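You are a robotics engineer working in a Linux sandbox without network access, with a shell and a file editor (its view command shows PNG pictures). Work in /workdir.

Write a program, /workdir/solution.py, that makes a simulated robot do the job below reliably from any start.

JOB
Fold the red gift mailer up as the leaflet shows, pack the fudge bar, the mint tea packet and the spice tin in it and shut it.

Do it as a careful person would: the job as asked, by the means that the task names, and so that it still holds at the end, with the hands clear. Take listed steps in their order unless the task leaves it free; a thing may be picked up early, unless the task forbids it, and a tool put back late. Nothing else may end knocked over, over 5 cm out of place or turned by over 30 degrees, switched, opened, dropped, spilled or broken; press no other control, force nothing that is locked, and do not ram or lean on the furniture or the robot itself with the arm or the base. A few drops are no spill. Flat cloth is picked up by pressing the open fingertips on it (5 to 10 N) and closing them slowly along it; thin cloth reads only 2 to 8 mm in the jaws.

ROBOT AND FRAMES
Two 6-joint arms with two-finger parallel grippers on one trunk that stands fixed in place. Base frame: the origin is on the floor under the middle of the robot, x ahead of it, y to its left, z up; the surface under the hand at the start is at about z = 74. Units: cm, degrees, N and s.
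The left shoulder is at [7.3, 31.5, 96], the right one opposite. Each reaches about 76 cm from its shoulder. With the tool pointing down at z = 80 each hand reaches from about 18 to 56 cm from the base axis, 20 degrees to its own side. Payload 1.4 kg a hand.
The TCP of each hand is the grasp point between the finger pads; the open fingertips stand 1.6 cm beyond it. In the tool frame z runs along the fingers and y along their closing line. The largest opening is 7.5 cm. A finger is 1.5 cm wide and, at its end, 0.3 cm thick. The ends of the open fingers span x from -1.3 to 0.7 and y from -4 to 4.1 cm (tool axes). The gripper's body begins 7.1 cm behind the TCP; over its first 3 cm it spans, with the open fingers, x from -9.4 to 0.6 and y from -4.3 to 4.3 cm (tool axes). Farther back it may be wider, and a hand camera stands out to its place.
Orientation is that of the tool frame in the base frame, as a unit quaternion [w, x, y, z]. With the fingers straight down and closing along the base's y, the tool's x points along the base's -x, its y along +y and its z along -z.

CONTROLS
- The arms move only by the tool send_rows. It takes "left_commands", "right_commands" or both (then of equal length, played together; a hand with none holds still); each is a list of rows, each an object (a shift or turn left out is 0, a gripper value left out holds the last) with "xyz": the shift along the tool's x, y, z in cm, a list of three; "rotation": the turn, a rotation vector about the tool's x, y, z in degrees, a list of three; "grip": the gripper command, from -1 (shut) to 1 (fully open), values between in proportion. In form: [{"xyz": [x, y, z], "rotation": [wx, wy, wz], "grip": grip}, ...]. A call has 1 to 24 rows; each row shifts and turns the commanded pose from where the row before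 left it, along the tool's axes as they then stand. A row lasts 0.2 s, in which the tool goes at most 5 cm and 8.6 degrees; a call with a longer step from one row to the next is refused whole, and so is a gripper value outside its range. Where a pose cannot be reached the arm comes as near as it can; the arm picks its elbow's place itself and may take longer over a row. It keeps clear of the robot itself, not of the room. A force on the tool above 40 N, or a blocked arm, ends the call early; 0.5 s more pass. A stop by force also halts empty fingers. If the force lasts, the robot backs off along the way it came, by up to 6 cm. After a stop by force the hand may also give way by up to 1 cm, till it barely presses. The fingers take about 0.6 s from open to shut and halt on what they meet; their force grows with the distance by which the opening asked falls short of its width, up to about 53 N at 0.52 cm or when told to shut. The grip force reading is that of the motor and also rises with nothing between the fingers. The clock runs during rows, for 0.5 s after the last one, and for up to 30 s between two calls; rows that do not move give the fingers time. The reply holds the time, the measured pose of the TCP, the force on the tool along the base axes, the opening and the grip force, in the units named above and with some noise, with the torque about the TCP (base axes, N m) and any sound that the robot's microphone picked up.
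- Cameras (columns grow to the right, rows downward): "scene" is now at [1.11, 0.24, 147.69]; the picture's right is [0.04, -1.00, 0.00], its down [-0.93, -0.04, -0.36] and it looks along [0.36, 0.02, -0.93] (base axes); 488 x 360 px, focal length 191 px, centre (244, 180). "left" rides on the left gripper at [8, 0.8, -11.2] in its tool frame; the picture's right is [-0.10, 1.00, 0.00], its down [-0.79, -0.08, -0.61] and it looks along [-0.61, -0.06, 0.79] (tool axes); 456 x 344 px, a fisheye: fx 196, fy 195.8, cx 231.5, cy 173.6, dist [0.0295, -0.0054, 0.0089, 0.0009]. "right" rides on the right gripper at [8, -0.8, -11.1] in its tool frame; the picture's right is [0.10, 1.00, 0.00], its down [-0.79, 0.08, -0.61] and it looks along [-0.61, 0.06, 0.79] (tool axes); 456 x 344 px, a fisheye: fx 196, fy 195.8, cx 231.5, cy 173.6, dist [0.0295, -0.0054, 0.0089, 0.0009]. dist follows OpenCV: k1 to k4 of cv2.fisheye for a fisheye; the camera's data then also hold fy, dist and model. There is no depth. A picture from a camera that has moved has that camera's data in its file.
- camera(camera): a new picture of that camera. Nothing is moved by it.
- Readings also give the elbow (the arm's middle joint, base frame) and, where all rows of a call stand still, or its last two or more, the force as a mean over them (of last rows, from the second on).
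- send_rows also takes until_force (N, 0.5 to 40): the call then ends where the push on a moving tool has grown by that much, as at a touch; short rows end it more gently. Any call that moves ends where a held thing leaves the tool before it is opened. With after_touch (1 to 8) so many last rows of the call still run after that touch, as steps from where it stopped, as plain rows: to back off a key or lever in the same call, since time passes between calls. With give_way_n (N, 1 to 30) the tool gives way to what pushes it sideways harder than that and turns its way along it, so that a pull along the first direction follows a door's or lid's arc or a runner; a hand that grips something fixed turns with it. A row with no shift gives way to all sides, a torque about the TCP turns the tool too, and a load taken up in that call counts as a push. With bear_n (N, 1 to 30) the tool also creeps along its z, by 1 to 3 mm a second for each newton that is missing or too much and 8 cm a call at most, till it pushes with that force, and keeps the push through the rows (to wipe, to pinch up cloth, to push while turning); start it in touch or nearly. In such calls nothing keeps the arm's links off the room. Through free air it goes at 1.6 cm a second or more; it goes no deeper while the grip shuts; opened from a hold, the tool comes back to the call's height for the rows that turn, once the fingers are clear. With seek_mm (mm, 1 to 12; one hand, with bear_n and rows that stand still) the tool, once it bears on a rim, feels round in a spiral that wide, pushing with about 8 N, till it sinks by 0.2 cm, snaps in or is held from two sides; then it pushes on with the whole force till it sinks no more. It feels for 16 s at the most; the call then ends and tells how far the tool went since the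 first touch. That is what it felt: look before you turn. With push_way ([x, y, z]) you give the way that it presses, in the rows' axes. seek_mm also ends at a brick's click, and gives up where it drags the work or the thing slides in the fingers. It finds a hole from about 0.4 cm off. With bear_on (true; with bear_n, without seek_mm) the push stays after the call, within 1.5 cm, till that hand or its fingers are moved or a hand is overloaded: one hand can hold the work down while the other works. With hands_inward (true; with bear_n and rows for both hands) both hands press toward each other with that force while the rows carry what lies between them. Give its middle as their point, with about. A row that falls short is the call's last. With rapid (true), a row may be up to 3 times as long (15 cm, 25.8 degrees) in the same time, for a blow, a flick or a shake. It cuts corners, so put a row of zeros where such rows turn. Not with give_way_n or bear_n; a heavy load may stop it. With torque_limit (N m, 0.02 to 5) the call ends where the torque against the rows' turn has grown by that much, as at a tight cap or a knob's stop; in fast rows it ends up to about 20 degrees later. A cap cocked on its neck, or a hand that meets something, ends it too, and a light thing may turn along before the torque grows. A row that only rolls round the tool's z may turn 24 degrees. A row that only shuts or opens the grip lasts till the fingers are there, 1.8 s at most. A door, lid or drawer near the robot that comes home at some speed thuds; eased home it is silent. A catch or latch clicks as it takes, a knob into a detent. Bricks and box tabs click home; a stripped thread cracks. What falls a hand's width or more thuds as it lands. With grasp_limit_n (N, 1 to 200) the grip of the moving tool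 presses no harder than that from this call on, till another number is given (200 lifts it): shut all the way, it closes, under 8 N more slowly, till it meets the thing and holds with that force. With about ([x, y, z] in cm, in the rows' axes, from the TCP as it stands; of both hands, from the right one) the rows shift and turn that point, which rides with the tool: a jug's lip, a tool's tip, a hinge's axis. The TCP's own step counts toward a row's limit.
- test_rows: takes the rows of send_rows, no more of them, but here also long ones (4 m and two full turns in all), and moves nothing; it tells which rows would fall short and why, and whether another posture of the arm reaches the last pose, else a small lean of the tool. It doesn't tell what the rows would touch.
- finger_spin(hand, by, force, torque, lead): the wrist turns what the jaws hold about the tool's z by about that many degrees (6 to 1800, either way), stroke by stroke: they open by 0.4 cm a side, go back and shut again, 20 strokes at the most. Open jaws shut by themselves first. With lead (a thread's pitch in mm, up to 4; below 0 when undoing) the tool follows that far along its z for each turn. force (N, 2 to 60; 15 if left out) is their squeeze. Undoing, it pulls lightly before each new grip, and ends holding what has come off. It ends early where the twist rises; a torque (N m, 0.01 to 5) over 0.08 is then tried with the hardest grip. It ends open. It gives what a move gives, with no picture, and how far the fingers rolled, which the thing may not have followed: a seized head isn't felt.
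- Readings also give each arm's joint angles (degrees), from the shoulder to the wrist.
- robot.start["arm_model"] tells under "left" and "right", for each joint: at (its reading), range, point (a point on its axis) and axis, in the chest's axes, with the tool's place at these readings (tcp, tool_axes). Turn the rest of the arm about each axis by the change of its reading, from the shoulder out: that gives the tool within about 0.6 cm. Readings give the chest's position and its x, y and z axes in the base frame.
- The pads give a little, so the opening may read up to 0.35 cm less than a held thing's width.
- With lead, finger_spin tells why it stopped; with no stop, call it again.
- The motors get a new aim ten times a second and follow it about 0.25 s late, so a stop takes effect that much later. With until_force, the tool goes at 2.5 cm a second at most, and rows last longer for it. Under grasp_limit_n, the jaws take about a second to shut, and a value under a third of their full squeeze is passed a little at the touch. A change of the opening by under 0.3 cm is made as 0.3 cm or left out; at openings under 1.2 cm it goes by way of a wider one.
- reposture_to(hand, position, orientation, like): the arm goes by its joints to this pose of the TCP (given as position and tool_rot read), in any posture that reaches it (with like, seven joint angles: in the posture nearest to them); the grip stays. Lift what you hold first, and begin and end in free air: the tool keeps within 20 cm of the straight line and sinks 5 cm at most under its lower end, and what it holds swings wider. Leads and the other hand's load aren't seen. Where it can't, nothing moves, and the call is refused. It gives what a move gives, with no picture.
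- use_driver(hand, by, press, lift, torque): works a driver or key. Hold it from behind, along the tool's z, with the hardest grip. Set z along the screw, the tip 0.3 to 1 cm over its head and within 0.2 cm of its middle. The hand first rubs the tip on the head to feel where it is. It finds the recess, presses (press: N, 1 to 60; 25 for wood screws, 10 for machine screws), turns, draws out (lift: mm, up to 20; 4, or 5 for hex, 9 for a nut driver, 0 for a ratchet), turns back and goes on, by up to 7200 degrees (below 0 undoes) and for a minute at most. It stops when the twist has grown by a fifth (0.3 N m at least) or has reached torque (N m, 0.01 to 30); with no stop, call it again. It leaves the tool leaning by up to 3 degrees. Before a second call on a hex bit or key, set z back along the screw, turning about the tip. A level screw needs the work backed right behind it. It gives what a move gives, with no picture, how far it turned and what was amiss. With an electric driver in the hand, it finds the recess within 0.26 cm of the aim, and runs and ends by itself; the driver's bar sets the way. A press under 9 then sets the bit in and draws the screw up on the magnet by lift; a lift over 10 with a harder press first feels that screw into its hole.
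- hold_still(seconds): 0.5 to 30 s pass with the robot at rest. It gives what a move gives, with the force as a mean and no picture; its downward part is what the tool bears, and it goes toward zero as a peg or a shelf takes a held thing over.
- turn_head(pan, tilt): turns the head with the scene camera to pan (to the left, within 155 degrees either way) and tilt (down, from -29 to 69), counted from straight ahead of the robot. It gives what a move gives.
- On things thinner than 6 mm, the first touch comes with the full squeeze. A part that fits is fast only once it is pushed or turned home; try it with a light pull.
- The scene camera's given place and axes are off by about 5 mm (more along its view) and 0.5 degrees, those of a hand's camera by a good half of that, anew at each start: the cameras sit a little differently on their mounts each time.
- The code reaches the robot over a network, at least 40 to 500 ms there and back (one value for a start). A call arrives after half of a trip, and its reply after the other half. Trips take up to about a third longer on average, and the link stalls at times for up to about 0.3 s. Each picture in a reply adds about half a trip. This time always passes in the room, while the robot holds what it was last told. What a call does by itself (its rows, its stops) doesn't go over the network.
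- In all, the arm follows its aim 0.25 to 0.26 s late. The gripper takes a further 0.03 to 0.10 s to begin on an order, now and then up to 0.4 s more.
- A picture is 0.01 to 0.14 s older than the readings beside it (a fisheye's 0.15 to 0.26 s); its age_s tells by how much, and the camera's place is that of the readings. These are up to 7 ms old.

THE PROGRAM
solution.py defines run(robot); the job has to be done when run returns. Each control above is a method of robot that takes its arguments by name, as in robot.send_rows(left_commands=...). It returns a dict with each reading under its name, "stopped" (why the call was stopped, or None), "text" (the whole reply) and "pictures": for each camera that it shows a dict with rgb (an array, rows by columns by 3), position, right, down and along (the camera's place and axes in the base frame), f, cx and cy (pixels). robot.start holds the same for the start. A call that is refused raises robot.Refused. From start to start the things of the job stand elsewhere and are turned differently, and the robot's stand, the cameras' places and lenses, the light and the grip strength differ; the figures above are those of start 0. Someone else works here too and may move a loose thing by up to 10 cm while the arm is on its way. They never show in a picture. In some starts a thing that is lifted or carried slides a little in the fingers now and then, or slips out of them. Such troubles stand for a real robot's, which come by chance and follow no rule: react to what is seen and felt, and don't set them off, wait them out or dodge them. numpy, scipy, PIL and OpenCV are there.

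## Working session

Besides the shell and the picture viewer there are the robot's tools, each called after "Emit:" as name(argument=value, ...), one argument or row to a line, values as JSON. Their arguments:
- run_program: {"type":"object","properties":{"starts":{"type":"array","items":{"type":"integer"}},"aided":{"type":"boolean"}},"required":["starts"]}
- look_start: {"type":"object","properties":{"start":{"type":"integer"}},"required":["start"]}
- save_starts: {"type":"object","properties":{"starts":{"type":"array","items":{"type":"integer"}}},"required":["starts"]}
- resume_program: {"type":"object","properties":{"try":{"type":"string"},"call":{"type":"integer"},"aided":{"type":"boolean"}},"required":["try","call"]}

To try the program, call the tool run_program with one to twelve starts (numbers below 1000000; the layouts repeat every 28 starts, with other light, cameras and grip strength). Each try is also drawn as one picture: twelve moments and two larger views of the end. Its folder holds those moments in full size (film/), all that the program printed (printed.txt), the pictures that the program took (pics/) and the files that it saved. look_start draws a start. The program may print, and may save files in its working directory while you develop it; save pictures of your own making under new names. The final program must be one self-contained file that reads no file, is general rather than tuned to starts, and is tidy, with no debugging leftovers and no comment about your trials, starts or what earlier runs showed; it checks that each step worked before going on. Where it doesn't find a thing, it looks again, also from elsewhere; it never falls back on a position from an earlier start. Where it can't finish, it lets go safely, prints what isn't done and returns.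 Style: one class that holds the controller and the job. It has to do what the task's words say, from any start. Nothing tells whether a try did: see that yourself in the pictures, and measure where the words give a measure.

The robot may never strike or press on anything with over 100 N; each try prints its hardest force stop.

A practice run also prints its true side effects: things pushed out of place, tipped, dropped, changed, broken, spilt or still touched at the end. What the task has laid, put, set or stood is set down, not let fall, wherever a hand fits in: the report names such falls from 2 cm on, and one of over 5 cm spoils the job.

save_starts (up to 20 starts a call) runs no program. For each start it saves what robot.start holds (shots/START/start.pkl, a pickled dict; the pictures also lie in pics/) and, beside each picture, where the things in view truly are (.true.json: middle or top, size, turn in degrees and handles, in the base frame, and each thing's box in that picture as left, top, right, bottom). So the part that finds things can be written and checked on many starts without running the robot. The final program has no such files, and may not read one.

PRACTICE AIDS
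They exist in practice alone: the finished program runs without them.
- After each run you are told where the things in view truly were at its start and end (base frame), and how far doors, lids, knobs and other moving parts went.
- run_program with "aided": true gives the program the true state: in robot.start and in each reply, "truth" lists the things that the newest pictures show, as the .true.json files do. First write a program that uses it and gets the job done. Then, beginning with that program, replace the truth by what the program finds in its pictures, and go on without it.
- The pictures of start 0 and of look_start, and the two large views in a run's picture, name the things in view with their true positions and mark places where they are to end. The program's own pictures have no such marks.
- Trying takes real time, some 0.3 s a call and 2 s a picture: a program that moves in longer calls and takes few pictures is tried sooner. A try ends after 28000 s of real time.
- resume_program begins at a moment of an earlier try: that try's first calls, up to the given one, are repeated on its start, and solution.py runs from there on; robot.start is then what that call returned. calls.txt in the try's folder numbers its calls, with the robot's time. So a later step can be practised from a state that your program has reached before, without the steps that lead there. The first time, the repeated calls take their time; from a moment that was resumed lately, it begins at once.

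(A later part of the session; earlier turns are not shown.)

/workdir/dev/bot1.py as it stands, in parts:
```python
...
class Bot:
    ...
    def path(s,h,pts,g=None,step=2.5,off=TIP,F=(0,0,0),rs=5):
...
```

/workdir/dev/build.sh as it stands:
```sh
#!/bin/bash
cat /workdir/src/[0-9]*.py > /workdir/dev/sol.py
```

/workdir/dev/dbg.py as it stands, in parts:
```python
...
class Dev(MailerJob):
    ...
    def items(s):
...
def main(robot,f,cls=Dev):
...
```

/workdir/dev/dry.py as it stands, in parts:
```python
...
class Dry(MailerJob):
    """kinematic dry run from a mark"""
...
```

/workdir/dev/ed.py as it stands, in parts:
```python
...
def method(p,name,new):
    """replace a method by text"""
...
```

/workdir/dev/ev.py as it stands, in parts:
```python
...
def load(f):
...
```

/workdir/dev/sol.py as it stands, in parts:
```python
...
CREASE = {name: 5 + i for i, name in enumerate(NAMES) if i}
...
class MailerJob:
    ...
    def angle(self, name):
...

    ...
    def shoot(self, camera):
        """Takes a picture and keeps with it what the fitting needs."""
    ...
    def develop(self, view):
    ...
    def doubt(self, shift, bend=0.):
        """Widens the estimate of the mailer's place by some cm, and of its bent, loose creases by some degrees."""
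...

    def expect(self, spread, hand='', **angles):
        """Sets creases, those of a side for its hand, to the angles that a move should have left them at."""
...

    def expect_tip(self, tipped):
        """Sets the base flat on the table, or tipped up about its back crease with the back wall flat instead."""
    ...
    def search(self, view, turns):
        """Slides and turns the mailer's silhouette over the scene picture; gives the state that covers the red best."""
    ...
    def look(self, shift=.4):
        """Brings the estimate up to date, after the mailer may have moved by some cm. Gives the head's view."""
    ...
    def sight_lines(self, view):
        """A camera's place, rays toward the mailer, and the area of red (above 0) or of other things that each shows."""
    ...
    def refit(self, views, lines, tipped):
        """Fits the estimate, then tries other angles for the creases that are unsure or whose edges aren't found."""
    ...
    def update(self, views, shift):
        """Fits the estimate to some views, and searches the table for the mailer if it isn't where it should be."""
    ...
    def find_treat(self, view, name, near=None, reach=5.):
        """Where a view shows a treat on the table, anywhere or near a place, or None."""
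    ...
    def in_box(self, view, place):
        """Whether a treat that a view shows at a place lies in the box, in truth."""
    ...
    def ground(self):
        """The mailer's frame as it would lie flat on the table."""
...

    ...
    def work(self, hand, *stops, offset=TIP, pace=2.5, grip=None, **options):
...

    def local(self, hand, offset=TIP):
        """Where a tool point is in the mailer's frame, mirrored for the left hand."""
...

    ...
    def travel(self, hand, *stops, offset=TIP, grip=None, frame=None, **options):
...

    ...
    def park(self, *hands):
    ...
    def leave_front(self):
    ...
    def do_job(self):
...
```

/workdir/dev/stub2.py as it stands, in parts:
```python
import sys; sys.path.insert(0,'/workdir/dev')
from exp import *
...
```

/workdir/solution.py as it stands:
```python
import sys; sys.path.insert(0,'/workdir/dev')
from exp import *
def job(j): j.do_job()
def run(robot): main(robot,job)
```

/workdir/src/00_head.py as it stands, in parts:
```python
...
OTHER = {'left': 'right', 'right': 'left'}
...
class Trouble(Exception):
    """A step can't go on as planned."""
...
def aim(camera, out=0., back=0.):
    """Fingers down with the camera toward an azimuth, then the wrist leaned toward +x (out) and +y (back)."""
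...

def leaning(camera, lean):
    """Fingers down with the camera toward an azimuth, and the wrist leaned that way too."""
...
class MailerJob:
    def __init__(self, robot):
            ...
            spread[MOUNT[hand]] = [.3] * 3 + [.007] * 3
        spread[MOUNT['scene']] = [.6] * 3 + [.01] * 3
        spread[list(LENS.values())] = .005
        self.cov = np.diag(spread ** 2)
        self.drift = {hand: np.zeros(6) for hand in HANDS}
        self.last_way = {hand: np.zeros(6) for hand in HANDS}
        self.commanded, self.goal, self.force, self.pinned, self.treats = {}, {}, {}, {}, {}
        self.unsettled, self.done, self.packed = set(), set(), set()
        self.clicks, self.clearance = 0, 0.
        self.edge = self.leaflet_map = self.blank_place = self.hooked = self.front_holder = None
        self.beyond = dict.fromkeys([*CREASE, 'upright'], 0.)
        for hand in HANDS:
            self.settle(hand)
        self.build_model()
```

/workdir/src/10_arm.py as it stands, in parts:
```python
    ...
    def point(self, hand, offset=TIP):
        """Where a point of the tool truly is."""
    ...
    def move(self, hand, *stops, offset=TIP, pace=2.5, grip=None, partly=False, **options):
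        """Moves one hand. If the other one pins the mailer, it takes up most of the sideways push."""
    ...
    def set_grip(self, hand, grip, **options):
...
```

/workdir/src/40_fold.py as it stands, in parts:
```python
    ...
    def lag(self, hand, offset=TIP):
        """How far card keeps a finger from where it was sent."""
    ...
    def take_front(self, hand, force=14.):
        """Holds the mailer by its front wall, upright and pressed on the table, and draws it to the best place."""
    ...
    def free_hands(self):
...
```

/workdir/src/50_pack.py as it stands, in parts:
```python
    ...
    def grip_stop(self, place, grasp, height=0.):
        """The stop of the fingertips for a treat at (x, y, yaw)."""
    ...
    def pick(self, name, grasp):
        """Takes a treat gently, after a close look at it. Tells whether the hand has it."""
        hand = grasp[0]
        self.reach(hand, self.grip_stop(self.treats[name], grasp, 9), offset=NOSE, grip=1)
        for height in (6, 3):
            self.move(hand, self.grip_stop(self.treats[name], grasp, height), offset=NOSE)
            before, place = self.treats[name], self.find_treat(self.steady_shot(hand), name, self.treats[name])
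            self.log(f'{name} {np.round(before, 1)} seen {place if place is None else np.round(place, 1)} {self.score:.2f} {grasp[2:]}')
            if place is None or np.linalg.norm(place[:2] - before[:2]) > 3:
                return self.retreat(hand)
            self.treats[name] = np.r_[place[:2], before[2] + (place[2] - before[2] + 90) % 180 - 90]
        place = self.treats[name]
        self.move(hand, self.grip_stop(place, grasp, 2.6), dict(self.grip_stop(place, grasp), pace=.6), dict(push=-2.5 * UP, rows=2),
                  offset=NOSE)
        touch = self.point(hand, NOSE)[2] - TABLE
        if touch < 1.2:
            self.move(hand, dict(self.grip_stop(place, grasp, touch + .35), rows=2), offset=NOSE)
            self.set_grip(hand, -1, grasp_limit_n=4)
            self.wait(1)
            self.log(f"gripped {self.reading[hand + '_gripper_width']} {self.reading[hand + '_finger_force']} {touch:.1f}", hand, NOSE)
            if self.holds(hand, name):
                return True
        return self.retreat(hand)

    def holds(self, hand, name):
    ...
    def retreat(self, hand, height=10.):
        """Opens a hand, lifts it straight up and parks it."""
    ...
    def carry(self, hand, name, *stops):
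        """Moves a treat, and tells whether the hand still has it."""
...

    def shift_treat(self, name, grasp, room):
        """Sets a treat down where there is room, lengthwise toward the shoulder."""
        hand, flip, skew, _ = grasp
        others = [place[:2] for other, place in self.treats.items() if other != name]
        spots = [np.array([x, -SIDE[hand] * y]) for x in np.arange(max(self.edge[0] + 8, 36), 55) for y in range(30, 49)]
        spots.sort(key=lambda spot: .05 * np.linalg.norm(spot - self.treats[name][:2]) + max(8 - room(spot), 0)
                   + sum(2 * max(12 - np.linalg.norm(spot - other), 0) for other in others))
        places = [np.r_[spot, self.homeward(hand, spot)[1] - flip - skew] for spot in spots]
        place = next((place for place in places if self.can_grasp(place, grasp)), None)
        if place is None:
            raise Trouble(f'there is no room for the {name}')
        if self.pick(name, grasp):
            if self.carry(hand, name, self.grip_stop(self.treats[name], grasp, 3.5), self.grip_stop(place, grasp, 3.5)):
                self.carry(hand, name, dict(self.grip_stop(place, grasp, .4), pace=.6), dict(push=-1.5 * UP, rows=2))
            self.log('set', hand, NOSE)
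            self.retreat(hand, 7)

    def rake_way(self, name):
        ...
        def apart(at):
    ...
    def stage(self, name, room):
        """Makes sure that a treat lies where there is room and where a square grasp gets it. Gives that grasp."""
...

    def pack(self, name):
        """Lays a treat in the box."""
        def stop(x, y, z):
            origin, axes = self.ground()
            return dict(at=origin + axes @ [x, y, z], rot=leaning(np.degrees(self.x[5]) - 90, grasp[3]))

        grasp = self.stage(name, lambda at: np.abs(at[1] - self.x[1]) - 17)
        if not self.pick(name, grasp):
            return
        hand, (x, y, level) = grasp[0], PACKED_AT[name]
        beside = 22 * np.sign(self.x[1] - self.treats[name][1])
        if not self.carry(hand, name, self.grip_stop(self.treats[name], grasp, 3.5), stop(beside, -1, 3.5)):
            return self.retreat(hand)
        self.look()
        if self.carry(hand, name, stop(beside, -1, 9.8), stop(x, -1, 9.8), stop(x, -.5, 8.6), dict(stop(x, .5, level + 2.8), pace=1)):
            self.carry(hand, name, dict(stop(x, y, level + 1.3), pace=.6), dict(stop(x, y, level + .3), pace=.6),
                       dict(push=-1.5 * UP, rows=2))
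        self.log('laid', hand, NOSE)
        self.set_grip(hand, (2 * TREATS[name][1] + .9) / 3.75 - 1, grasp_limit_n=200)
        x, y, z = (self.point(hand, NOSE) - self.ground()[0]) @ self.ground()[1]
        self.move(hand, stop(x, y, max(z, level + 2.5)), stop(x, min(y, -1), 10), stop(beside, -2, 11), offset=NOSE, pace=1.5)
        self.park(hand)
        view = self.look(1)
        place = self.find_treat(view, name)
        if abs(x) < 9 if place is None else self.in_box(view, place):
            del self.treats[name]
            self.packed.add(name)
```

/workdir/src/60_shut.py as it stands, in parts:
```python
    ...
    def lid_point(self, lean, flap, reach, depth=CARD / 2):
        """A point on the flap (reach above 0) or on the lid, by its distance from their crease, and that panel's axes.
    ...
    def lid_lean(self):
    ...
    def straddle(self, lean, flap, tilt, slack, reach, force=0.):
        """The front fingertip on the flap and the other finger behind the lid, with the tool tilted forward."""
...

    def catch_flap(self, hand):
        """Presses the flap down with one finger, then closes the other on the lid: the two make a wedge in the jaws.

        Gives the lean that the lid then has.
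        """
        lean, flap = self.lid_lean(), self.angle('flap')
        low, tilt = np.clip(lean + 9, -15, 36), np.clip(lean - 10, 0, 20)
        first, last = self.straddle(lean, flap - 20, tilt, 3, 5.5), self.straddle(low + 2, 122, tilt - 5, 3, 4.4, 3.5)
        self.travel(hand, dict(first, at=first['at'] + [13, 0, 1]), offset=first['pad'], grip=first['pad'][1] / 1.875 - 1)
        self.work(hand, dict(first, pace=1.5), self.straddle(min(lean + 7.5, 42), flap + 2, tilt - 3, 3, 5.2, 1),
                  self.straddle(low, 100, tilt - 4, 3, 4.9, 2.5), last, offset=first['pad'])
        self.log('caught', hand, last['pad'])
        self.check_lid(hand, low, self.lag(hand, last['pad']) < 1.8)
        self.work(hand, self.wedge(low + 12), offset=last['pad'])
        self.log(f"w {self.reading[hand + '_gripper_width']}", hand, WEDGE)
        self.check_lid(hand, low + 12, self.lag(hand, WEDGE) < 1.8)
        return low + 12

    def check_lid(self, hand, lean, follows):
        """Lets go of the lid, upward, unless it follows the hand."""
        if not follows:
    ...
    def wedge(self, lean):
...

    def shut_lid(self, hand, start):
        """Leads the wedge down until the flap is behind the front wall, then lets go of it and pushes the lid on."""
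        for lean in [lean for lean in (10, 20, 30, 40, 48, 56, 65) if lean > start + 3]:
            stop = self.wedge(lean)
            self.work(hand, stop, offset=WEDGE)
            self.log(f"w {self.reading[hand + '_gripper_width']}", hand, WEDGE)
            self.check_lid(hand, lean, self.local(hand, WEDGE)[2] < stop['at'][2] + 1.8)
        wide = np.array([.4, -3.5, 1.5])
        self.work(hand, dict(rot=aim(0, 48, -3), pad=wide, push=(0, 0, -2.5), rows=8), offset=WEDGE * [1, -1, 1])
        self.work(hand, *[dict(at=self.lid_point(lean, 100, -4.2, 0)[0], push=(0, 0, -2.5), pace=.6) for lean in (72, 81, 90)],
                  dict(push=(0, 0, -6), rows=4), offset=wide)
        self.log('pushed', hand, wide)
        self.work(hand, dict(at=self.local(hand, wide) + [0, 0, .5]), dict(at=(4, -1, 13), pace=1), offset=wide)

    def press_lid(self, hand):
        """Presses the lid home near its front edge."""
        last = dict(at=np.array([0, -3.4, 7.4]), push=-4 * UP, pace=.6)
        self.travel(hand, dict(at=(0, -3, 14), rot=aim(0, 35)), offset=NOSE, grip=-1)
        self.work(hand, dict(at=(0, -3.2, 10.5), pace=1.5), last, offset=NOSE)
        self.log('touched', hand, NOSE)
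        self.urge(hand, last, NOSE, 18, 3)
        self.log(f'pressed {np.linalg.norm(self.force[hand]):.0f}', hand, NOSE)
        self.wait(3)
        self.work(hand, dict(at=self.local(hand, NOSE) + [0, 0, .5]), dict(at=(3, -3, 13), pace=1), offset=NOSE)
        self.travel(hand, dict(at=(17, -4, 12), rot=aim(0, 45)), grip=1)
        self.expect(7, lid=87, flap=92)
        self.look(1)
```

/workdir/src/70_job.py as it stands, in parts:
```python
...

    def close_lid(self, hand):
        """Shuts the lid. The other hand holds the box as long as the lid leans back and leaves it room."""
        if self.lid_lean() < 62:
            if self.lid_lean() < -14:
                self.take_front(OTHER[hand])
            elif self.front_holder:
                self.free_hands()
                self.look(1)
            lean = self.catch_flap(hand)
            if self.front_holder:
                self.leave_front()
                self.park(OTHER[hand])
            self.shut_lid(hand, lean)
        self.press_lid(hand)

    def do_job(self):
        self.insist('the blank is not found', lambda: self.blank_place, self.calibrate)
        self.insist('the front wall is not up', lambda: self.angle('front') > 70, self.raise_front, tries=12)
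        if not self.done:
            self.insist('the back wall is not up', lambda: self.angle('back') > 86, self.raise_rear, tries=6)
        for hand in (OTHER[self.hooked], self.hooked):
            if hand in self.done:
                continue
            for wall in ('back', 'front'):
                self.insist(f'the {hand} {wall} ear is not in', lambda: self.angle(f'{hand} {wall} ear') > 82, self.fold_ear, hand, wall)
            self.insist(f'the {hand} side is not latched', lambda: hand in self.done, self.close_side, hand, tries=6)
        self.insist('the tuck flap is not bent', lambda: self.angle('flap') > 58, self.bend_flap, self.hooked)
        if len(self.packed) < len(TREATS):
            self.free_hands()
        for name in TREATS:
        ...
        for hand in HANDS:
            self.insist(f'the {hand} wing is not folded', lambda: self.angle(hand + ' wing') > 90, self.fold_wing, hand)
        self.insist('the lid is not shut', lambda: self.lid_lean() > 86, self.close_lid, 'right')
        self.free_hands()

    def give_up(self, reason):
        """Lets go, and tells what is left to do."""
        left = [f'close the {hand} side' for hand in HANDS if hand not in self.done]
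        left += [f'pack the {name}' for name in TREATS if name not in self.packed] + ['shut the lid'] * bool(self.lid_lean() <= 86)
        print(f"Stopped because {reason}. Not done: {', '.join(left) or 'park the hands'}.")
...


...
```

```bash
cd /workdir; python3 - <<'E'
import sys; sys.path.insert(0,'/workdir/dev'); from ed import *
sub('src/40_fold.py',
"""            return
        self.free_hands()
        rot = aim(0, 38,""","""            return
        if SIDE[hand] * self.x[1] < -9:
            self.take_front(OTHER[hand])
        self.free_hands()
        rot = aim(0, 38,""")
sub('src/50_pack.py',
"""rows=2), offset=NOSE)
            self.set_grip(hand, -1, grasp_limit_n=4)
""","""rows=2), offset=NOSE)
            if self.point(hand, NOSE)[2] > TABLE + touch + .7:
                self.move(hand, dict(self.grip_stop(place, grasp, touch + .1), rows=2), offset=NOSE)
                self.log('lowered', hand, NOSE)
            self.set_grip(hand, -1, grasp_limit_n=4)
""",
"""    def shift_treat(self""","""    def put_down(self, hand, name):
        \"\"\"Lowers a treat to the table, if the hand still has it, and lets go.\"\"\"
        if self.holds(hand, name):
            x, y, _ = self.point(hand, NOSE)
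            self.carry(hand, name, dict(at=(x, y, TABLE + 3.5)), dict(at=(x, y, TABLE + .4), pace=.6), dict(push=-1.5 * UP, rows=2))
        self.log('set', hand, NOSE)
        self.retreat(hand, 7)

    def shift_treat(self""",
"""            if self.carry(hand, name, self.grip_stop(self.treats[name], grasp, 3.5), self.grip_stop(place, grasp, 3.5)):
                self.carry(hand, name, dict(self.grip_stop(place, grasp, .4), pace=.6), dict(push=-1.5 * UP, rows=2))
            self.log('set', hand, NOSE)
            self.retreat(hand, 7)
""","""            self.carry(hand, name, self.grip_stop(self.treats[name], grasp, 3.5), self.grip_stop(place, grasp, 3.5))
            self.put_down(hand, name)
""")
method('src/50_pack.py','pack','''
    def pack(self, name):
        """Lays a treat in the box."""
        def stop(x, y, z):
            origin, axes = self.ground()
            return dict(at=origin + axes @ [x, y, z], rot=leaning(np.degrees(self.x[5]) - 90, grasp[3]))

        def way_out():
            origin, axes = self.ground()
            x, y, z = (self.point(hand, NOSE) - origin) @ axes
            return stop(x, y, max(z, level + 2.5)), stop(x, min(y, -1), max(z, 10)), stop(beside, -2, 11)

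        if np.abs(self.x[:2] - BOX_PLACE).max() > 4:
            self.take_front('right')
            self.free_hands()
        grasp = self.stage(name, lambda at: np.abs(at[1] - self.x[1]) - 17)
        if not self.pick(name, grasp):
            return
        hand, (x, y, level) = grasp[0], PACKED_AT[name]
        beside = 22 * np.sign(self.x[1] - self.treats[name][1])
        if not self.carry(hand, name, self.grip_stop(self.treats[name], grasp, 3.5), stop(beside, -1, 3.5)):
            return self.put_down(hand, name)
        self.look()
        if (self.carry(hand, name, stop(beside, -1, 11.5), stop(x, -1, 11.5), stop(x, -.5, 8.6), dict(stop(x, .5, level + 2.8), pace=1))
                and self.lag(hand, NOSE) < 2.5):
            self.carry(hand, name, dict(stop(x, y, level + 1.3), pace=.6), dict(stop(x, y, level + .3), pace=.6),
                       dict(push=-1.5 * UP, rows=2))
        elif self.holds(hand, name):
            self.carry(hand, name, *way_out())
            self.put_down(hand, name)
            raise Trouble(f'the {name} does not go into the box')
        self.log('laid', hand, NOSE)
        over_box = abs(self.local(hand, NOSE)[0]) < 9
        self.set_grip(hand, (2 * TREATS[name][1] + .9) / 3.75 - 1, grasp_limit_n=200)
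        self.move(hand, *way_out(), offset=NOSE, pace=1.5)
        self.park(hand)
        view = self.look(1)
        place = self.find_treat(view, name)
        if over_box if place is None else self.in_box(view, place):
            del self.treats[name]
            self.packed.add(name)
''')
method('src/60_shut.py','catch_flap','''
    def catch_flap(self, hand):
        """Presses the flap down with one finger, then closes the other on the lid: the two make a wedge in the jaws.

        A lid that leans well back comes forward at the first touch. Gives the lean that the lid has in the wedge.
        """
        lean, flap = self.lid_lean(), self.angle('flap')
        give, reach = np.interp(lean, (-18, -12), (7.5, 0)), np.interp(lean, (-18, -12), (5.2, 4.6))
        low, tilt = np.clip(lean + 9, -15, 36), np.clip(lean - 10, 0, 20)
        first, last = self.straddle(lean, flap - 20, tilt, 3, reach + .3), self.straddle(low + 2, 122, tilt - 5, 3, 4.4, 3.5)
        self.travel(hand, dict(first, at=first['at'] + [13, 0, 1]), offset=first['pad'], grip=first['pad'][1] / 1.875 - 1)
        self.work(hand, dict(first, pace=1.5), self.straddle(min(lean + give, 42), flap + 2, tilt - 3, 3, reach, 1),
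                  self.straddle(low, 100, tilt - 4, 3, min(reach, 4.9), 2.5), last, offset=first['pad'])
        self.log('caught', hand, last['pad'])
        self.check_lid(hand, last, low)
        self.work(hand, self.wedge(low + 12), offset=last['pad'])
        self.log(f"w {self.reading[hand + '_gripper_width']}", hand, WEDGE)
        self.check_lid(hand, self.wedge(low + 12), low + 12)
        return low + 12
''')
method('src/60_shut.py','check_lid','''
    def check_lid(self, hand, stop, lean):
        """Lets go of the lid, upward, if it keeps the hand above a stop or the jaws too far apart."""
        if (self.local(hand, stop['pad'])[2] > stop['at'][2] + 1.8
                or self.reading[hand + '_gripper_width'] > 2 * abs(stop['pad'][1]) + 1.1):
            at = self.local(hand)
            self.work(hand, dict(at=at, grip=1, rows=3), dict(at=at + [3, 0, 5], pace=1), dict(at=at + [16, 0, 7]), partly=True)
            self.expect(12, lid=.62 * lean - 8, flap=80)
            raise Trouble('the lid does not follow')
''')
method('src/60_shut.py','shut_lid','''
    def shut_lid(self, hand, start):
        """Leads the wedge down until the flap is behind the front wall, then lets go of it and pushes the lid on."""
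        for lean in [lean for lean in (10, 20, 30, 40, 48, 56, 65) if lean > start + 3]:
            self.work(hand, self.wedge(lean), offset=WEDGE)
            self.log(f"w {self.reading[hand + '_gripper_width']}", hand, WEDGE)
            self.check_lid(hand, self.wedge(lean), lean)
        wide = np.array([.4, -3.5, 1.5])
        stops = [dict(at=self.lid_point(lean, 100, -4.2, 0)[0], pad=wide, push=(0, 0, -2.5), pace=.6) for lean in (72, 81, 90)]
        self.work(hand, dict(rot=aim(0, 48, -3), pad=wide, push=(0, 0, -2.5), rows=8), offset=WEDGE * [1, -1, 1])
        self.work(hand, *stops, dict(push=(0, 0, -6), rows=4), offset=wide)
        self.log('pushed', hand, wide)
        self.check_lid(hand, stops[-1], 65)
        self.work(hand, dict(at=self.local(hand, wide) + [0, 0, .5]), dict(at=(4, -1, 13), pace=1), offset=wide)
''')
sub('src/70_job.py',
"""    def close_lid(self, hand):
        \"\"\"Shuts the lid. The other hand holds the box as long as the lid leans back and leaves it room.\"\"\"
""","""    def close_lid(self):
        \"\"\"Shuts the lid. The other hand holds the box as long as the lid leans back and leaves it room.\"\"\"
        hand = 'left' if self.x[1] < -6 else 'right'
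""",
"self.close_lid, 'right')","self.close_lid)")
E
grep -h " caught \| pushed d 3" runs/09[4-9]_start*/out.txt runs/100_start*/out.txt | awk '{split($4,d,",");split($6,a,","); printf "%s:%.1f ", substr($2,1,1), a[3]-d[3]}'; echo; grep -h "^[0-9]* w " runs/09[4-9]_start*/out.txt runs/100_start*/out.txt | awk '{print $3}' | sort -n | uniq -c | tr '\n' ' '; grep -h "^[0-9]* w " runs/09[4-9]_start*/out.txt runs/100_start*/out.txt | awk '$3<5{split($5,d,",");split($7,a,","); printf "%.1f\n", a[3]-d[3]}' | sort -n | uniq -c | tr '\n' ' '
```

```text
T:0.0 T:0.0 T:0.0 T:0.0 T:0.0 T:0.0 T:0.0 T:0.0 p:0.1 p:1.0 p:0.0 p:0.2 p:0.2 p:0.2 p:0.2 T:0.0 p:0.2 p:0.2 p:0.1 c:0.8 p:0.2 c:0.8 c:-0.9 p:2.8 c:0.6 p:0.1 c:0.8 c:-1.0 p:2.9 c:0.7 c:-0.9 p:0.0 c:0.6 c:-1.2 p:2.6 c:-0.8 p:0.1 c:0.7 c:-1.1 c:-0.9 p:0.1 c:0.8 c:-0.7 p:3.4 c:0.7 c:-1.3 p:2.9 c:0.9 c:-1.2 p:0.3 c:0.8 p:0.2 
      1 3.17       1 3.56       2 3.57       1 3.59       1 3.61       7 3.63       3 3.64       5 3.66       2 3.67       2 3.69       1 3.7       5 3.71       3 3.72       5 3.73       4 3.74       2 3.75       4 3.76       3 3.77      13 3.78       4 3.79      16 3.8      30 3.81      15 3.82      13 3.83      27 3.84      17 3.85      25 3.86       5 3.87       6 3.88       7 3.89       2 3.9       1 3.92       5 6.09       2 6.14       4 6.17       1 6.25       5 6.26       5 6.38       4 6.39       1 -1.5       1 -1.1       2 -1.0       1 -0.9       5 -0.8       4 -0.7       6 -0.6       3 -0.5       2 -0.4      10 -0.3      11 -0.2      12 -0.1      13 0.0       1 0.1       7 0.2       7 0.3       5 0.4      11 0.5      10 0.6       6 0.7      21 0.8      24 0.9      21 1.0      18 1.1      16 1.2      10 1.3       2 1.4       1 1.5       1 1.6       1 2.6 
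```

```bash
cd /workdir; bash dev/build.sh; cat > /tmp/t.py <<'E'
import sys; sys.path.insert(0,'/workdir/dev')
from dry import *
for run,f,m in (('47','l569','m_569'),('40','l558','m_558'),('43','l573','m_573'),('39','l543','m_543')):
    j=Dry(f'runs/100_start{run}/{m}.pkl'); d=pickle.load(open(f'runs/100_start{run}/{f}.pkl','rb'))
    print(run,'true',np.degrees(d['true'][[CREASE['lid'],CREASE['flap']]]).round(),'prior',np.degrees(d['x'][[CREASE['lid'],CREASE['flap']]]).round())
    for lid,flap in ((None,None),(55,85),(75,100),(90,90)):
        j.x,j.cov=d['x'].copy(),d['cov'].copy(); j.pinned={}
        views=[j.develop(dict(v)) for v in d['views']]
        if lid: j.expect(8,lid=lid,flap=flap)
        lines=[j.sight_lines(v) for v in views]; j.expect_tip(False); j.doubt(3); j.x=j.search(views[0],range(-32,33,4)); r=j.refit(views,lines,False)
        print('  ',lid,np.degrees(r['x'][[CREASE['lid'],CREASE['flap']]]).round(),round(r['merit']),round(r['share'],2),r['x'][:2].round(1))
E
python3 /tmp/t.py
```

```text
47 true [ 74. 101.] prior [32. 80.]
   None [33. 79.] 218 0.77 [39.  -0.9]
   55 [51. 85.] 227 0.78 [38.8 -0.9]
   75 [76. 99.] 231 0.94 [38.8 -0.9]
   90 [91. 90.] 228 0.97 [38.8 -0.8]
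40 true [28. 71.] prior [22. 80.]
   None [31. 77.] 182 0.76 [39.2 -0.2]
   55 [51. 81.] 188 0.79 [39.3 -0.2]
   75 [68. 99.] 186 0.81 [39.3 -0.2]
   90 [93. 90.] 181 0.89 [39.3 -0.2]
43 true [19. 71.] prior [17. 80.]
   None [22. 69.] 179 0.76 [39.2 -0.7]
   55 [21. 83.] 176 0.73 [39.1 -0.7]
   75 [21. 99.] 175 0.71 [39.1 -0.7]
   90 [21. 89.] 174 0.71 [39.1 -0.7]
39 true [-0. 71.] prior [11. 80.]
   None [ 9. 71.] 182 0.72 [38.7 -0.6]
   55 [56. 85.] 104 0.46 [44.7 -0.9]
   75 [ 63. 100.] 112 0.52 [44.8 -0.7]
   90 [89. 90.] 107 0.43 [45.  -1.3]
```

```bash
cd /workdir; python3 - <<'E'
import sys; sys.path.insert(0,'/workdir/dev'); from ed import *
sub('src/60_shut.py',
"""        self.travel(hand, dict(at=(17, -4, 12), rot=aim(0, 45)), grip=1)
        self.expect(7, lid=87, flap=92)
        self.look(1)
""","""
    def view_lid(self, hand, lid, flap):
        \"\"\"Looks from the side at a lid that leans forward, since the head hardly sees how far.\"\"\"
        self.travel(hand, dict(at=(17, -4, 12), rot=aim(0, 45)), grip=1)
        self.expect(7, lid=lid, flap=flap)
        self.look(1)
""",
"dict(at=(0, -3, 14), rot=aim(0, 35))","dict(at=(0, -3, 15), rot=aim(0, 35))")
method('src/70_job.py','close_lid','''
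    def close_lid(self):
        """Shuts the lid. The other hand holds the box as long as the lid leans back and leaves it room."""
        hand = 'left' if self.x[1] < -6 else 'right'
        if self.lid_lean() > -14:
            self.free_hands()
            self.view_lid(hand, self.angle('lid'), self.angle('flap'))
        if self.lid_lean() < 62:
            if self.lid_lean() < -14:
                self.take_front(OTHER[hand])
            lean = self.catch_flap(hand)
            if self.front_holder:
                self.leave_front()
                self.park(OTHER[hand])
            self.shut_lid(hand, lean)
        self.press_lid(hand)
        self.view_lid(hand, 87, 92)
        self.shut = self.lid_lean() > 86
''')
sub('src/70_job.py',"lambda: self.lid_lean() > 86, self.close_lid)","lambda: self.shut, self.close_lid, tries=5)",
"['shut the lid'] * bool(self.lid_lean() <= 86)","['shut the lid'] * (not self.shut)")
sub('src/00_head.py',"self.clicks, self.clearance = 0, 0.","self.clicks, self.clearance, self.shut = 0, 0., False")
E
bash dev/build.sh; cat > /tmp/t.py <<'E'
import sys; sys.path.insert(0,'/workdir/dev')
from dry import *
for run,f,m in (('47','l590','m_569'),('40','l581','m_558')):
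    j=Dry(f'runs/100_start{run}/{m}.pkl'); d=pickle.load(open(f'runs/100_start{run}/{f}.pkl','rb'))
    print(run,'true',np.degrees(d['true'][[CREASE['lid'],CREASE['flap']]]).round(),'prior',np.degrees(d['x'][[CREASE['lid'],CREASE['flap']]]).round())
    for lid,flap in ((0,72),(30,75),(55,85),(75,100),(90,90)):
        j.x,j.cov=d['x'].copy(),d['cov'].copy(); j.pinned={}
        views=[j.develop(dict(v)) for v in d['views']]
        j.expect(7,lid=lid,flap=flap); j.update(views,1)
        print('  ',lid,np.degrees(j.x[[CREASE['lid'],CREASE['flap']]]).round(),j.x[:2].round(1))
for run,m in (('47','m_550'),('40','m_558'),('43','m_573'),('39','m_543'),('37','m_561'),('37','m_540')):
    j=Dry(f'runs/100_start{run}/{m}.pkl'); j.shut=False; print(run,j.lid_lean()); j.reading['right_gripper_width']=j.reading['left_gripper_width']=1
    j.close_lid()
E
python3 /tmp/t.py 2>&1 | grep -v "^w "
```

```text
47 true [91. 88.] prior [87. 92.]
   0 [95. 84.] [38.1 -0.9]
   30 [95. 82.] [38.1 -0.9]
   55 [90. 85.] [38.1 -0.9]
   75 [ 90. 100.] [38.1 -0.9]
   90 [90. 90.] [38.1 -0.9]
40 true [91. 88.] prior [87. 92.]
   0 [89. 90.] [39.7 -0.5]
   30 [89. 90.] [39.7 -0.5]
   55 [89. 85.] [39.6 -0.5]
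   75 [ 85. 100.] [39.8 -0.4]
   90 [88. 90.] [39.7 -0.4]
47 -26.581046440764887
caught [ 3.5  3.9 16.8]
pushed [ 3.5 -1.1  7.6]
touched [ 0.  -3.4  7.4]
pressed 4 [ 0.  -3.4  7.4]
look rows 144 limit margin 10
40 32.007060676548406
look rows 14 limit margin 28
caught [ 3.5 -2.8 12. ]
pushed [ 3.5 -1.2  7.6]
touched [ 0.  -3.4  7.4]
pressed 4 [ 0.  -3.4  7.4]
look rows 94 limit margin 28
43 22.34113475286705
look rows 14 limit margin 28
caught [ 3.5 -2.4 12.7]
pushed [ 3.5 -1.2  7.6]
touched [ 0.  -3.4  7.4]
pressed 4 [ 0.  -3.4  7.4]
look rows 98 limit margin 27
39 9.305001994800506
look rows 13 limit margin 28
caught [ 3.5 -1.  14.3]
pushed [ 3.5 -1.2  7.6]
touched [ 0.  -3.4  7.4]
pressed 4 [ 0.  -3.4  7.4]
look rows 101 limit margin 24
37 7.206060581289194
look rows 15 limit margin 30
caught [ 3.5 -0.8 14.6]
pushed [ 3.5 -1.2  7.6]
touched [ 0.  -3.4  7.4]
pressed 4 [ 0.  -3.4  7.4]
look rows 102 limit margin 45
37 4.096293348695411
look rows 14 limit margin 28
caught [ 3.5 -0.4 14.9]
pushed [ 3.5 -1.2  7.6]
touched [ 0.  -3.4  7.4]
pressed 4 [ 0.  -3.4  7.4]
look rows 104 limit margin 20
```

```bash
cd /workdir; cat > dev/stub2.py <<'E'
import sys; sys.path.insert(0,'/workdir/dev')
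from exp import *
LAY={0:(32,9,-108),1:(38,-14,31),2:(32,11,-82),7:(37,5,50),8:(39,-12,44),13:(44,1,-97),14:(35,15,-106),17:(34,2,-74),18:(42,2,-97),20:(38,7,-80),24:(34,10,138),26:(40,-4,-61)}
ABORT={0:10,1:10,2:20,7:30,8:40,14:48,17:30,18:10,20:40,26:20}
class Inj(Dev):
    lay=None; abort=None; block=False; stray=None; miss=0
    def calibrate(s):
        Dev.calibrate(s); s.lay=min(LAY,key=lambda k:np.abs(np.array(LAY[k])-[*s.x[:2],(np.degrees(s.x[5])+180)%360-180]).sum()); s.abort=ABORT.get(s.lay); s.block=s.lay in(24,); print('LAYOUT',s.lay)
        s.stray={1:(43,-11),17:(42,10)}.get(s.lay); s.miss={2:6.5,13:-5}.get(s.lay,0); s.late={18:(39,-9),20:(39,-9)}.get(s.lay)
    def drag(s,hand,to):
        s.take_front(hand); s.x[:2]=to; s.work(hand,dict(at=(3.2,-5.9,4.2),pace=.7)); s.free_hands(); s.look(1); print('INJECT stray',to)
    def bend_flap(s,hand):
        Dev.bend_flap(s,hand)
        if s.stray: s.drag('left' if s.stray[1]<0 else 'right',s.stray); s.stray=None
    def catch_flap(s,hand):
        if s.late and s.front_holder:
            s.pinned.clear(); s.x[:2]=s.late; s.work('left',dict(at=(3.2,-5.9,4.2),pace=.7)); s.late=None; s.free_hands(); s.look(1); print('INJECT late'); hand='left'
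            s.take_front=lambda h:None
            raise Trouble('injected')
        return Dev.catch_flap(s,hand)
    def check_lid(s,hand,stop,lean):
        if s.abort is not None and lean>=s.abort and sys._getframe(1).f_code.co_name=='shut_lid': s.abort=None; stop=dict(stop,at=stop['at']-[0,0,9]); print('INJECT',lean)
        Dev.check_lid(s,hand,stop,lean)
    def is_free(s,n,y): return Dev.is_free(s,n,y) and not(s.block and len(s.done)==2 and n!='spice tin')
    def rake(s,n):
        if len(s.done)==2: s.block=False
        Dev.rake(s,n); s.shoot('scene'); s.items()
    def carry(s,hand,name,*stops):
        if s.miss and len(stops)==4:
            stops=[stops[0]]+[dict(st,at=st['at']+[0,s.miss,0]) for st in stops[1:]]; s.miss=0; print('INJECT miss')
        return Dev.carry(s,hand,name,*stops)
    def pack(s,n): Dev.pack(s,n); s.items()
def job(j): j.patience=5; j.do_job()
def run(robot): main(robot,job,Inj)
E
python3 - <<'E'
s=open('/workdir/dev/stub2.py').read()
s=s.replace("            s.take_front=lambda h:None\n","").replace("; hand='left'","")
s=s.replace("s.late={18:(39,-9),20:(39,-9)}","s.late={18:(39,-8),20:(41,-12)}")
open('/workdir/dev/stub2.py','w').write(s)
E
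cat dev/exp.py | head -20; cp dev/stub2.py solution.py; python3 -c "import solution"
```

```text
from dbg import *
def trial(j,h,tag,*a,**k):
    try: return trial1(j,h,tag,*a,**k)
    except Trouble as e: print(tag,e)
def trial1(j,h,tag,e,n,rot,off,N,names,grip=1,top=1.6,lead=1.2,step=.3,press=1):
    e=np.array([*e,0.]); n=np.array([*n,0.]); off=np.array(off); T=j.robot.truth
    j.travel(h,dict(at=e+lead*n+[0,0,4],rot=rot),offset=off,grip=grip)
    j.work(h,dict(at=e+lead*n+[0,0,1]),dict(at=e+lead*n+[0,0,-.4],pace=.5),offset=off); z0=j.local(h,off)[2]
    j.work(h,dict(at=e+[0,0,z0-.15]),dict(push=-N*n+[0,0,-2]),dict(push=-N*n+[0,0,-press],rows=3),dict(push=-N*n+[0,0,-1.5]),offset=off,pace=.4); p=j.local(h,off); out=f'{tag} z0 {z0:.2f} edge {(p-e)@n:.2f} z {p[2]:.2f}:'
    for z in np.arange(step,top+.01,step):
        j.work(h,dict(at=p+[0,0,z],push=-N*n),offset=off); q=j.local(h,off)
        out+=f' [{(q-p)@n:.1f} {q[2]-p[2]:.1f} '+'/'.join('%.0f'%T[k]['now'] for k in names)+']'
        if (q-p)@n<-1.2: break
    j.work(h,dict(at=q+[0,0,.3]),dict(at=e+2*n+[0,0,q[2]+.5]),dict(at=e+2*n+[0,0,4]),offset=off)
    print(out,'rest','/'.join('%.0f'%T[k]['now'] for k in names),T['box']['centre'],T['box']['yaw']); return sum(T[k]['now'] for k in names)
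```

Emit:
run_program(
  starts=[56,57,58,63,64,69,70,73,74,76,80,82],
  aided=true,
)

```text
start 56: the program ran to its end; ended at 1262 s after 629 calls; force stops 0; side effects: none; picture: runs/101_start56/film.png
truly, at the start (base frame, cm): red gift mailer middle [32.0, 9.2, 74.1], turned -108.0 degrees; fudge bar middle [42.1, 36.6, 74.9], turned 139.0 degrees; red gift mailer inside top [32.4, 9.0, 74.3], turned -108.0 degrees; mint tea packet middle [54.6, 30.0, 74.9], turned -149.0 degrees; spice tin middle [58.2, -20.1, 74.9], turned -178.0 degrees; red gift mailer right wall top middle [26.8, -7.0, 74.1], turned to 0.0 degrees (shut 90.0, open 0.0); red gift mailer right outer wall middle [28.0, -3.2, 74.1], turned to -0.0 degrees (shut 90.0, open 0.0); red gift mailer right inner wall middle [25.6, -10.7, 74.1], turned to 0.0 degrees (shut 90.0, open 0.0); red gift mailer left front ear middle [26.8, 22.9, 74.1], turned to -0.0 degrees (shut 90.0, open 0.0); red gift mailer right back ear middle [37.2, -4.6, 74.1], turned to 0.0 degrees (shut 90.0, open 0.0); red gift mailer right front ear middle [19.7, 1.0, 74.1], turned to -0.0 degrees (shut 90.0, open 0.0); red gift mailer left wall top middle [37.2, 25.3, 74.1], turned to 0.0 degrees (shut 90.0, open 0.0); red gift mailer left outer wall middle [36.0, 21.5, 74.1], turned to -0.0 degrees (shut 90.0, open 0.0); red gift mailer left inner wall middle [38.5, 29.1, 74.1], turned to 0.0 degrees (shut 90.0, open 0.0); red gift mailer front wall middle [23.2, 12.0, 74.1], turned to -0.0 degrees (shut 90.0, open 0.0); red gift mailer back wall middle [40.9, 6.3, 74.1], turned to -0.0 degrees (shut 90.0, open 0.0)
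truly, at the end (base frame, cm): red gift mailer middle [48.7, -0.3, 74.1], turned -58.0 degrees; red gift mailer left wall top middle [44.0, 7.3, 81.5], turned to 80.2 degrees (shut 90.0, open 0.0); red gift mailer left outer wall middle [43.8, 7.6, 77.8], turned to 89.7 degrees (shut 90.0, open 0.0); red gift mailer tuck flap middle [43.8, -3.4, 86.2], turned to 72.5 degrees (shut 90.0, open 0.0); red gift mailer left lid wing middle [44.4, 6.1, 82.6], turned to 100.0 degrees (shut 90.0, open 0.0); red gift mailer left inner wall middle [44.2, 7.0, 78.0], turned to 99.1 degrees (shut 90.0, open 0.0); red gift mailer right lid wing middle [52.6, -7.2, 82.6], turned to 97.8 degrees (shut 90.0, open 0.0); red gift mailer right wall top middle [53.5, -8.0, 81.5], turned to 80.4 degrees (shut 90.0, open 0.0); red gift mailer right outer wall middle [53.7, -8.3, 77.8], turned to 89.7 degrees (shut 90.0, open 0.0)
truly, parts that move: red gift mailer right wall top turns from 90 (shut) to 0 (open) degrees: 0 at the start, -1 to 98.6 on the way, 80.4 at the end; red gift mailer right outer wall turns from 90 (shut) to 0 (open) degrees: -0 at the start, -1.6 to 90.5 on the way, 89.7 at the end; red gift mailer right inner wall turns from 90 (shut) to 0 (open) degrees: 0 at the start, -0.8 to 109.7 on the way, 99 at the end; red gift mailer left front ear turns from 90 (shut) to 0 (open) degrees: -0 at the start, -7.6 to 155.1 on the way, 89.5 at the end; red gift mailer right back ear turns from 90 (shut) to 0 (open) degrees: 0 at the start, -75.6 to 149.4 on the way, 89.5 at the end; red gift mailer right front ear turns from 90 (shut) to 0 (open) degrees: -0 at the start, -7.6 to 158.4 on the way, 89.5 at the end; red gift mailer left wall top turns from 90 (shut) to 0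 (open) degrees: 0 at the start, 0 to 97.8 on the way, 80.2 at the end; red gift mailer left outer wall turns from 90 (shut) to 0 (open) degrees: -0 at the start, -0 to 90.4 on the way, 89.7 at the end

start 57: the program ran to its end; ended at 1168 s after 663 calls; force stops 0; side effects: none; picture: runs/101_start57/film.png
truly, at the start (base frame, cm): red gift mailer middle [37.6, -14.2, 74.1], turned 31.0 degrees; fudge bar middle [45.9, 25.7, 74.9], turned -28.0 degrees; red gift mailer inside top [37.4, -13.9, 74.3], turned 31.0 degrees; mint tea packet middle [32.8, 25.8, 74.9], turned -66.0 degrees; spice tin middle [37.2, -45.2, 74.9], turned 127.0 degrees; red gift mailer lid middle [28.1, 1.5, 74.1], turned to -0.0 degrees (shut 90.0, open 0.0); red gift mailer tuck flap middle [23.5, 9.0, 74.1], turned to -0.0 degrees (shut 90.0, open 0.0); red gift mailer front wall middle [42.4, -22.2, 74.1], turned to 0.0 degrees (shut 90.0, open 0.0); red gift mailer left outer wall middle [26.5, -21.0, 74.1], turned to -0.0 degrees (shut 90.0, open 0.0); red gift mailer left front ear middle [32.5, -28.1, 74.1], turned to -0.0 degrees (shut 90.0, open 0.0); red gift mailer right lid wing middle [37.4, 7.1, 74.1], turned to 0.0 degrees (shut 90.0, open 0.0); red gift mailer left wall top middle [23.1, -23.1, 74.1], turned to 0.0 degrees (shut 90.0, open 0.0); red gift mailer back wall middle [32.8, -6.3, 74.1], turned to -0.0 degrees (shut 90.0, open 0.0); red gift mailer left lid wing middle [18.8, -4.2, 74.1], turned to 0.0 degrees (shut 90.0, open 0.0); red gift mailer left back ear middle [23.0, -12.4, 74.1], turned to 0.0 degrees (shut 90.0, open 0.0); red gift mailer right back ear middle [42.7, -0.4, 74.1], turned to 0.0 degrees (shut 90.0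, open 0.0)
truly, at the end (base frame, cm): red gift mailer middle [40.9, -0.4, 74.1], turned -87.0 degrees; red gift mailer right wall top middle [41.5, -9.4, 81.5], turned to 80.5 degrees (shut 90.0, open 0.0); red gift mailer left wall top middle [40.4, 8.6, 81.5], turned to 80.6 degrees (shut 90.0, open 0.0); red gift mailer right outer wall middle [41.5, -9.7, 77.8], turned to 89.7 degrees (shut 90.0, open 0.0); red gift mailer left outer wall middle [40.4, 8.9, 77.8], turned to 89.7 degrees (shut 90.0, open 0.0); red gift mailer right inner wall middle [41.4, -9.0, 78.0], turned to 98.9 degrees (shut 90.0, open 0.0); red gift mailer left inner wall middle [40.4, 8.2, 78.0], turned to 98.8 degrees (shut 90.0, open 0.0); red gift mailer right lid wing middle [41.6, -8.2, 78.5], turned to 99.2 degrees (shut 90.0, open 0.0); red gift mailer left lid wing middle [40.7, 7.3, 78.6], turned to 100.8 degrees (shut 90.0, open 0.0)
truly, parts that move: red gift mailer lid turns from 90 (shut) to 0 (open) degrees: -0 at the start, -48.5 to 91.5 on the way, 91.5 at the end; red gift mailer tuck flap turns from 90 (shut) to 0 (open) degrees: -0 at the start, -0 to 122.8 on the way, 88.2 at the end; red gift mailer front wall turns from 90 (shut) to 0 (open) degrees: 0 at the start, 0 to 141.1 on the way, 89.4 at the end; red gift mailer left outer wall turns from 90 (shut) to 0 (open) degrees: -0 at the start, -1.5 to 90.4 on the way, 89.7 at the end; red gift mailer left front ear turns from 90 (shut) to 0 (open) degrees: -0 at the start, -12.3 to 153.3 on the way, 89.5 at the end; red gift mailer right lid wing turns from 90 (shut) to 0 (open) degrees: 0 at the start, -25.4 to 167.8 on the way, 99.2 at the end; red gift mailer left wall top turns from 90 (shut) to 0 (open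) degrees: 0 at the start, -0.4 to 98.1 on the way, 80.6 at the end; red gift mailer back wall turns from 90 (shut) to 0 (open) degrees: -0 at the start, -0 to 161.5 on the way, 90.9 at the end

start 58: the program ran to its end; ended at 1164 s after 636 calls; force stops 0; side effects: none; picture: runs/101_start58/film.png
truly, at the start (base frame, cm): red gift mailer middle [32.4, 10.6, 74.1], turned -82.0 degrees; fudge bar middle [23.9, 38.5, 74.9], turned -154.0 degrees; red gift mailer inside top [32.8, 10.7, 74.3], turned -82.0 degrees; mint tea packet middle [40.3, 44.9, 74.9], turned -33.0 degrees; spice tin middle [33.3, -22.5, 74.9], turned -150.0 degrees; red gift mailer left inner wall middle [29.5, 31.3, 74.1], turned to 0.0 degrees (shut 90.0, open 0.0); red gift mailer right front ear middle [24.9, -2.1, 74.1], turned to -0.0 degrees (shut 90.0, open 0.0); red gift mailer left wall top middle [30.1, 27.4, 74.1], turned to 0.0 degrees (shut 90.0, open 0.0); red gift mailer front wall middle [23.2, 9.3, 74.1], turned to -0.0 degrees (shut 90.0, open 0.0); red gift mailer right outer wall middle [34.1, -2.3, 74.1], turned to -0.0 degrees (shut 90.0, open 0.0); red gift mailer left outer wall middle [30.6, 23.5, 74.1], turned to -0.0 degrees (shut 90.0, open 0.0); red gift mailer right wall top middle [34.7, -6.2, 74.1], turned to 0.0 degrees (shut 90.0, open 0.0); red gift mailer left back ear middle [39.9, 23.3, 74.1], turned to 0.0 degrees (shut 90.0, open 0.0); red gift mailer left front ear middle [21.7, 20.8, 74.1], turned to -0.0 degrees (shut 90.0, open 0.0); red gift mailer right inner wall middle [35.2, -10.1, 74.1], turned to 0.0 degrees (shut 90.0, open 0.0); red gift mailer right back ear middle [43.0, 0.4, 74.1], turned to 0.0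 degrees (shut 90.0, open 0.0)
truly, at the end (base frame, cm): red gift mailer middle [40.0, -1.1, 74.1], turned -88.0 degrees; red gift mailer right wall top middle [40.4, -10.1, 81.5], turned to 80.7 degrees (shut 90.0, open 0.0); red gift mailer left wall top middle [39.7, 7.9, 81.4], turned to 91.2 degrees (shut 90.0, open 0.0); red gift mailer right outer wall middle [40.4, -10.5, 77.8], turned to 89.7 degrees (shut 90.0, open 0.0); red gift mailer right inner wall middle [40.4, -9.8, 78.0], turned to 98.6 degrees (shut 90.0, open 0.0); red gift mailer left outer wall middle [39.7, 8.2, 77.8], turned to 89.6 degrees (shut 90.0, open 0.0); red gift mailer right lid wing middle [40.5, -8.9, 78.5], turned to 99.0 degrees (shut 90.0, open 0.0); red gift mailer left inner wall middle [39.7, 7.5, 77.8], turned to 88.2 degrees (shut 90.0, open 0.0); red gift mailer left lid wing middle [40.0, 6.6, 78.6], turned to 100.6 degrees (shut 90.0, open 0.0)
truly, parts that move: red gift mailer left inner wall turns from 90 (shut) to 0 (open) degrees: 0 at the start, -0.1 to 111.3 on the way, 88.2 at the end; red gift mailer right front ear turns from 90 (shut) to 0 (open) degrees: -0 at the start, -7.6 to 155.6 on the way, 89.5 at the end; red gift mailer left wall top turns from 90 (shut) to 0 (open) degrees: 0 at the start, -0.2 to 97.8 on the way, 91.2 at the end; red gift mailer front wall turns from 90 (shut) to 0 (open) degrees: -0 at the start, -0 to 138.8 on the way, 89.4 at the end; red gift mailer right outer wall turns from 90 (shut) to 0 (open) degrees: -0 at the start, -1.5 to 90.7 on the way, 89.7 at the end; red gift mailer left outer wall turns from 90 (shut) to 0 (open) degrees: -0 at the start, -0 to 90.4 on the way, 89.6 at the end; red gift mailer right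 wall top turns from 90 (shut) to 0 (open) degrees: 0 at the start, -0.4 to 97.1 on the way, 80.7 at the end; red gift mailer left back ear turns from 90 (shut) to 0 (open) degrees: 0 at the start, -72.5 to 157.4 on the way, 89.5 at the end

start 63: the program ran to its end; ended at 1279 s after 620 calls; force stops 0; side effects: none; picture: runs/101_start63/film.png
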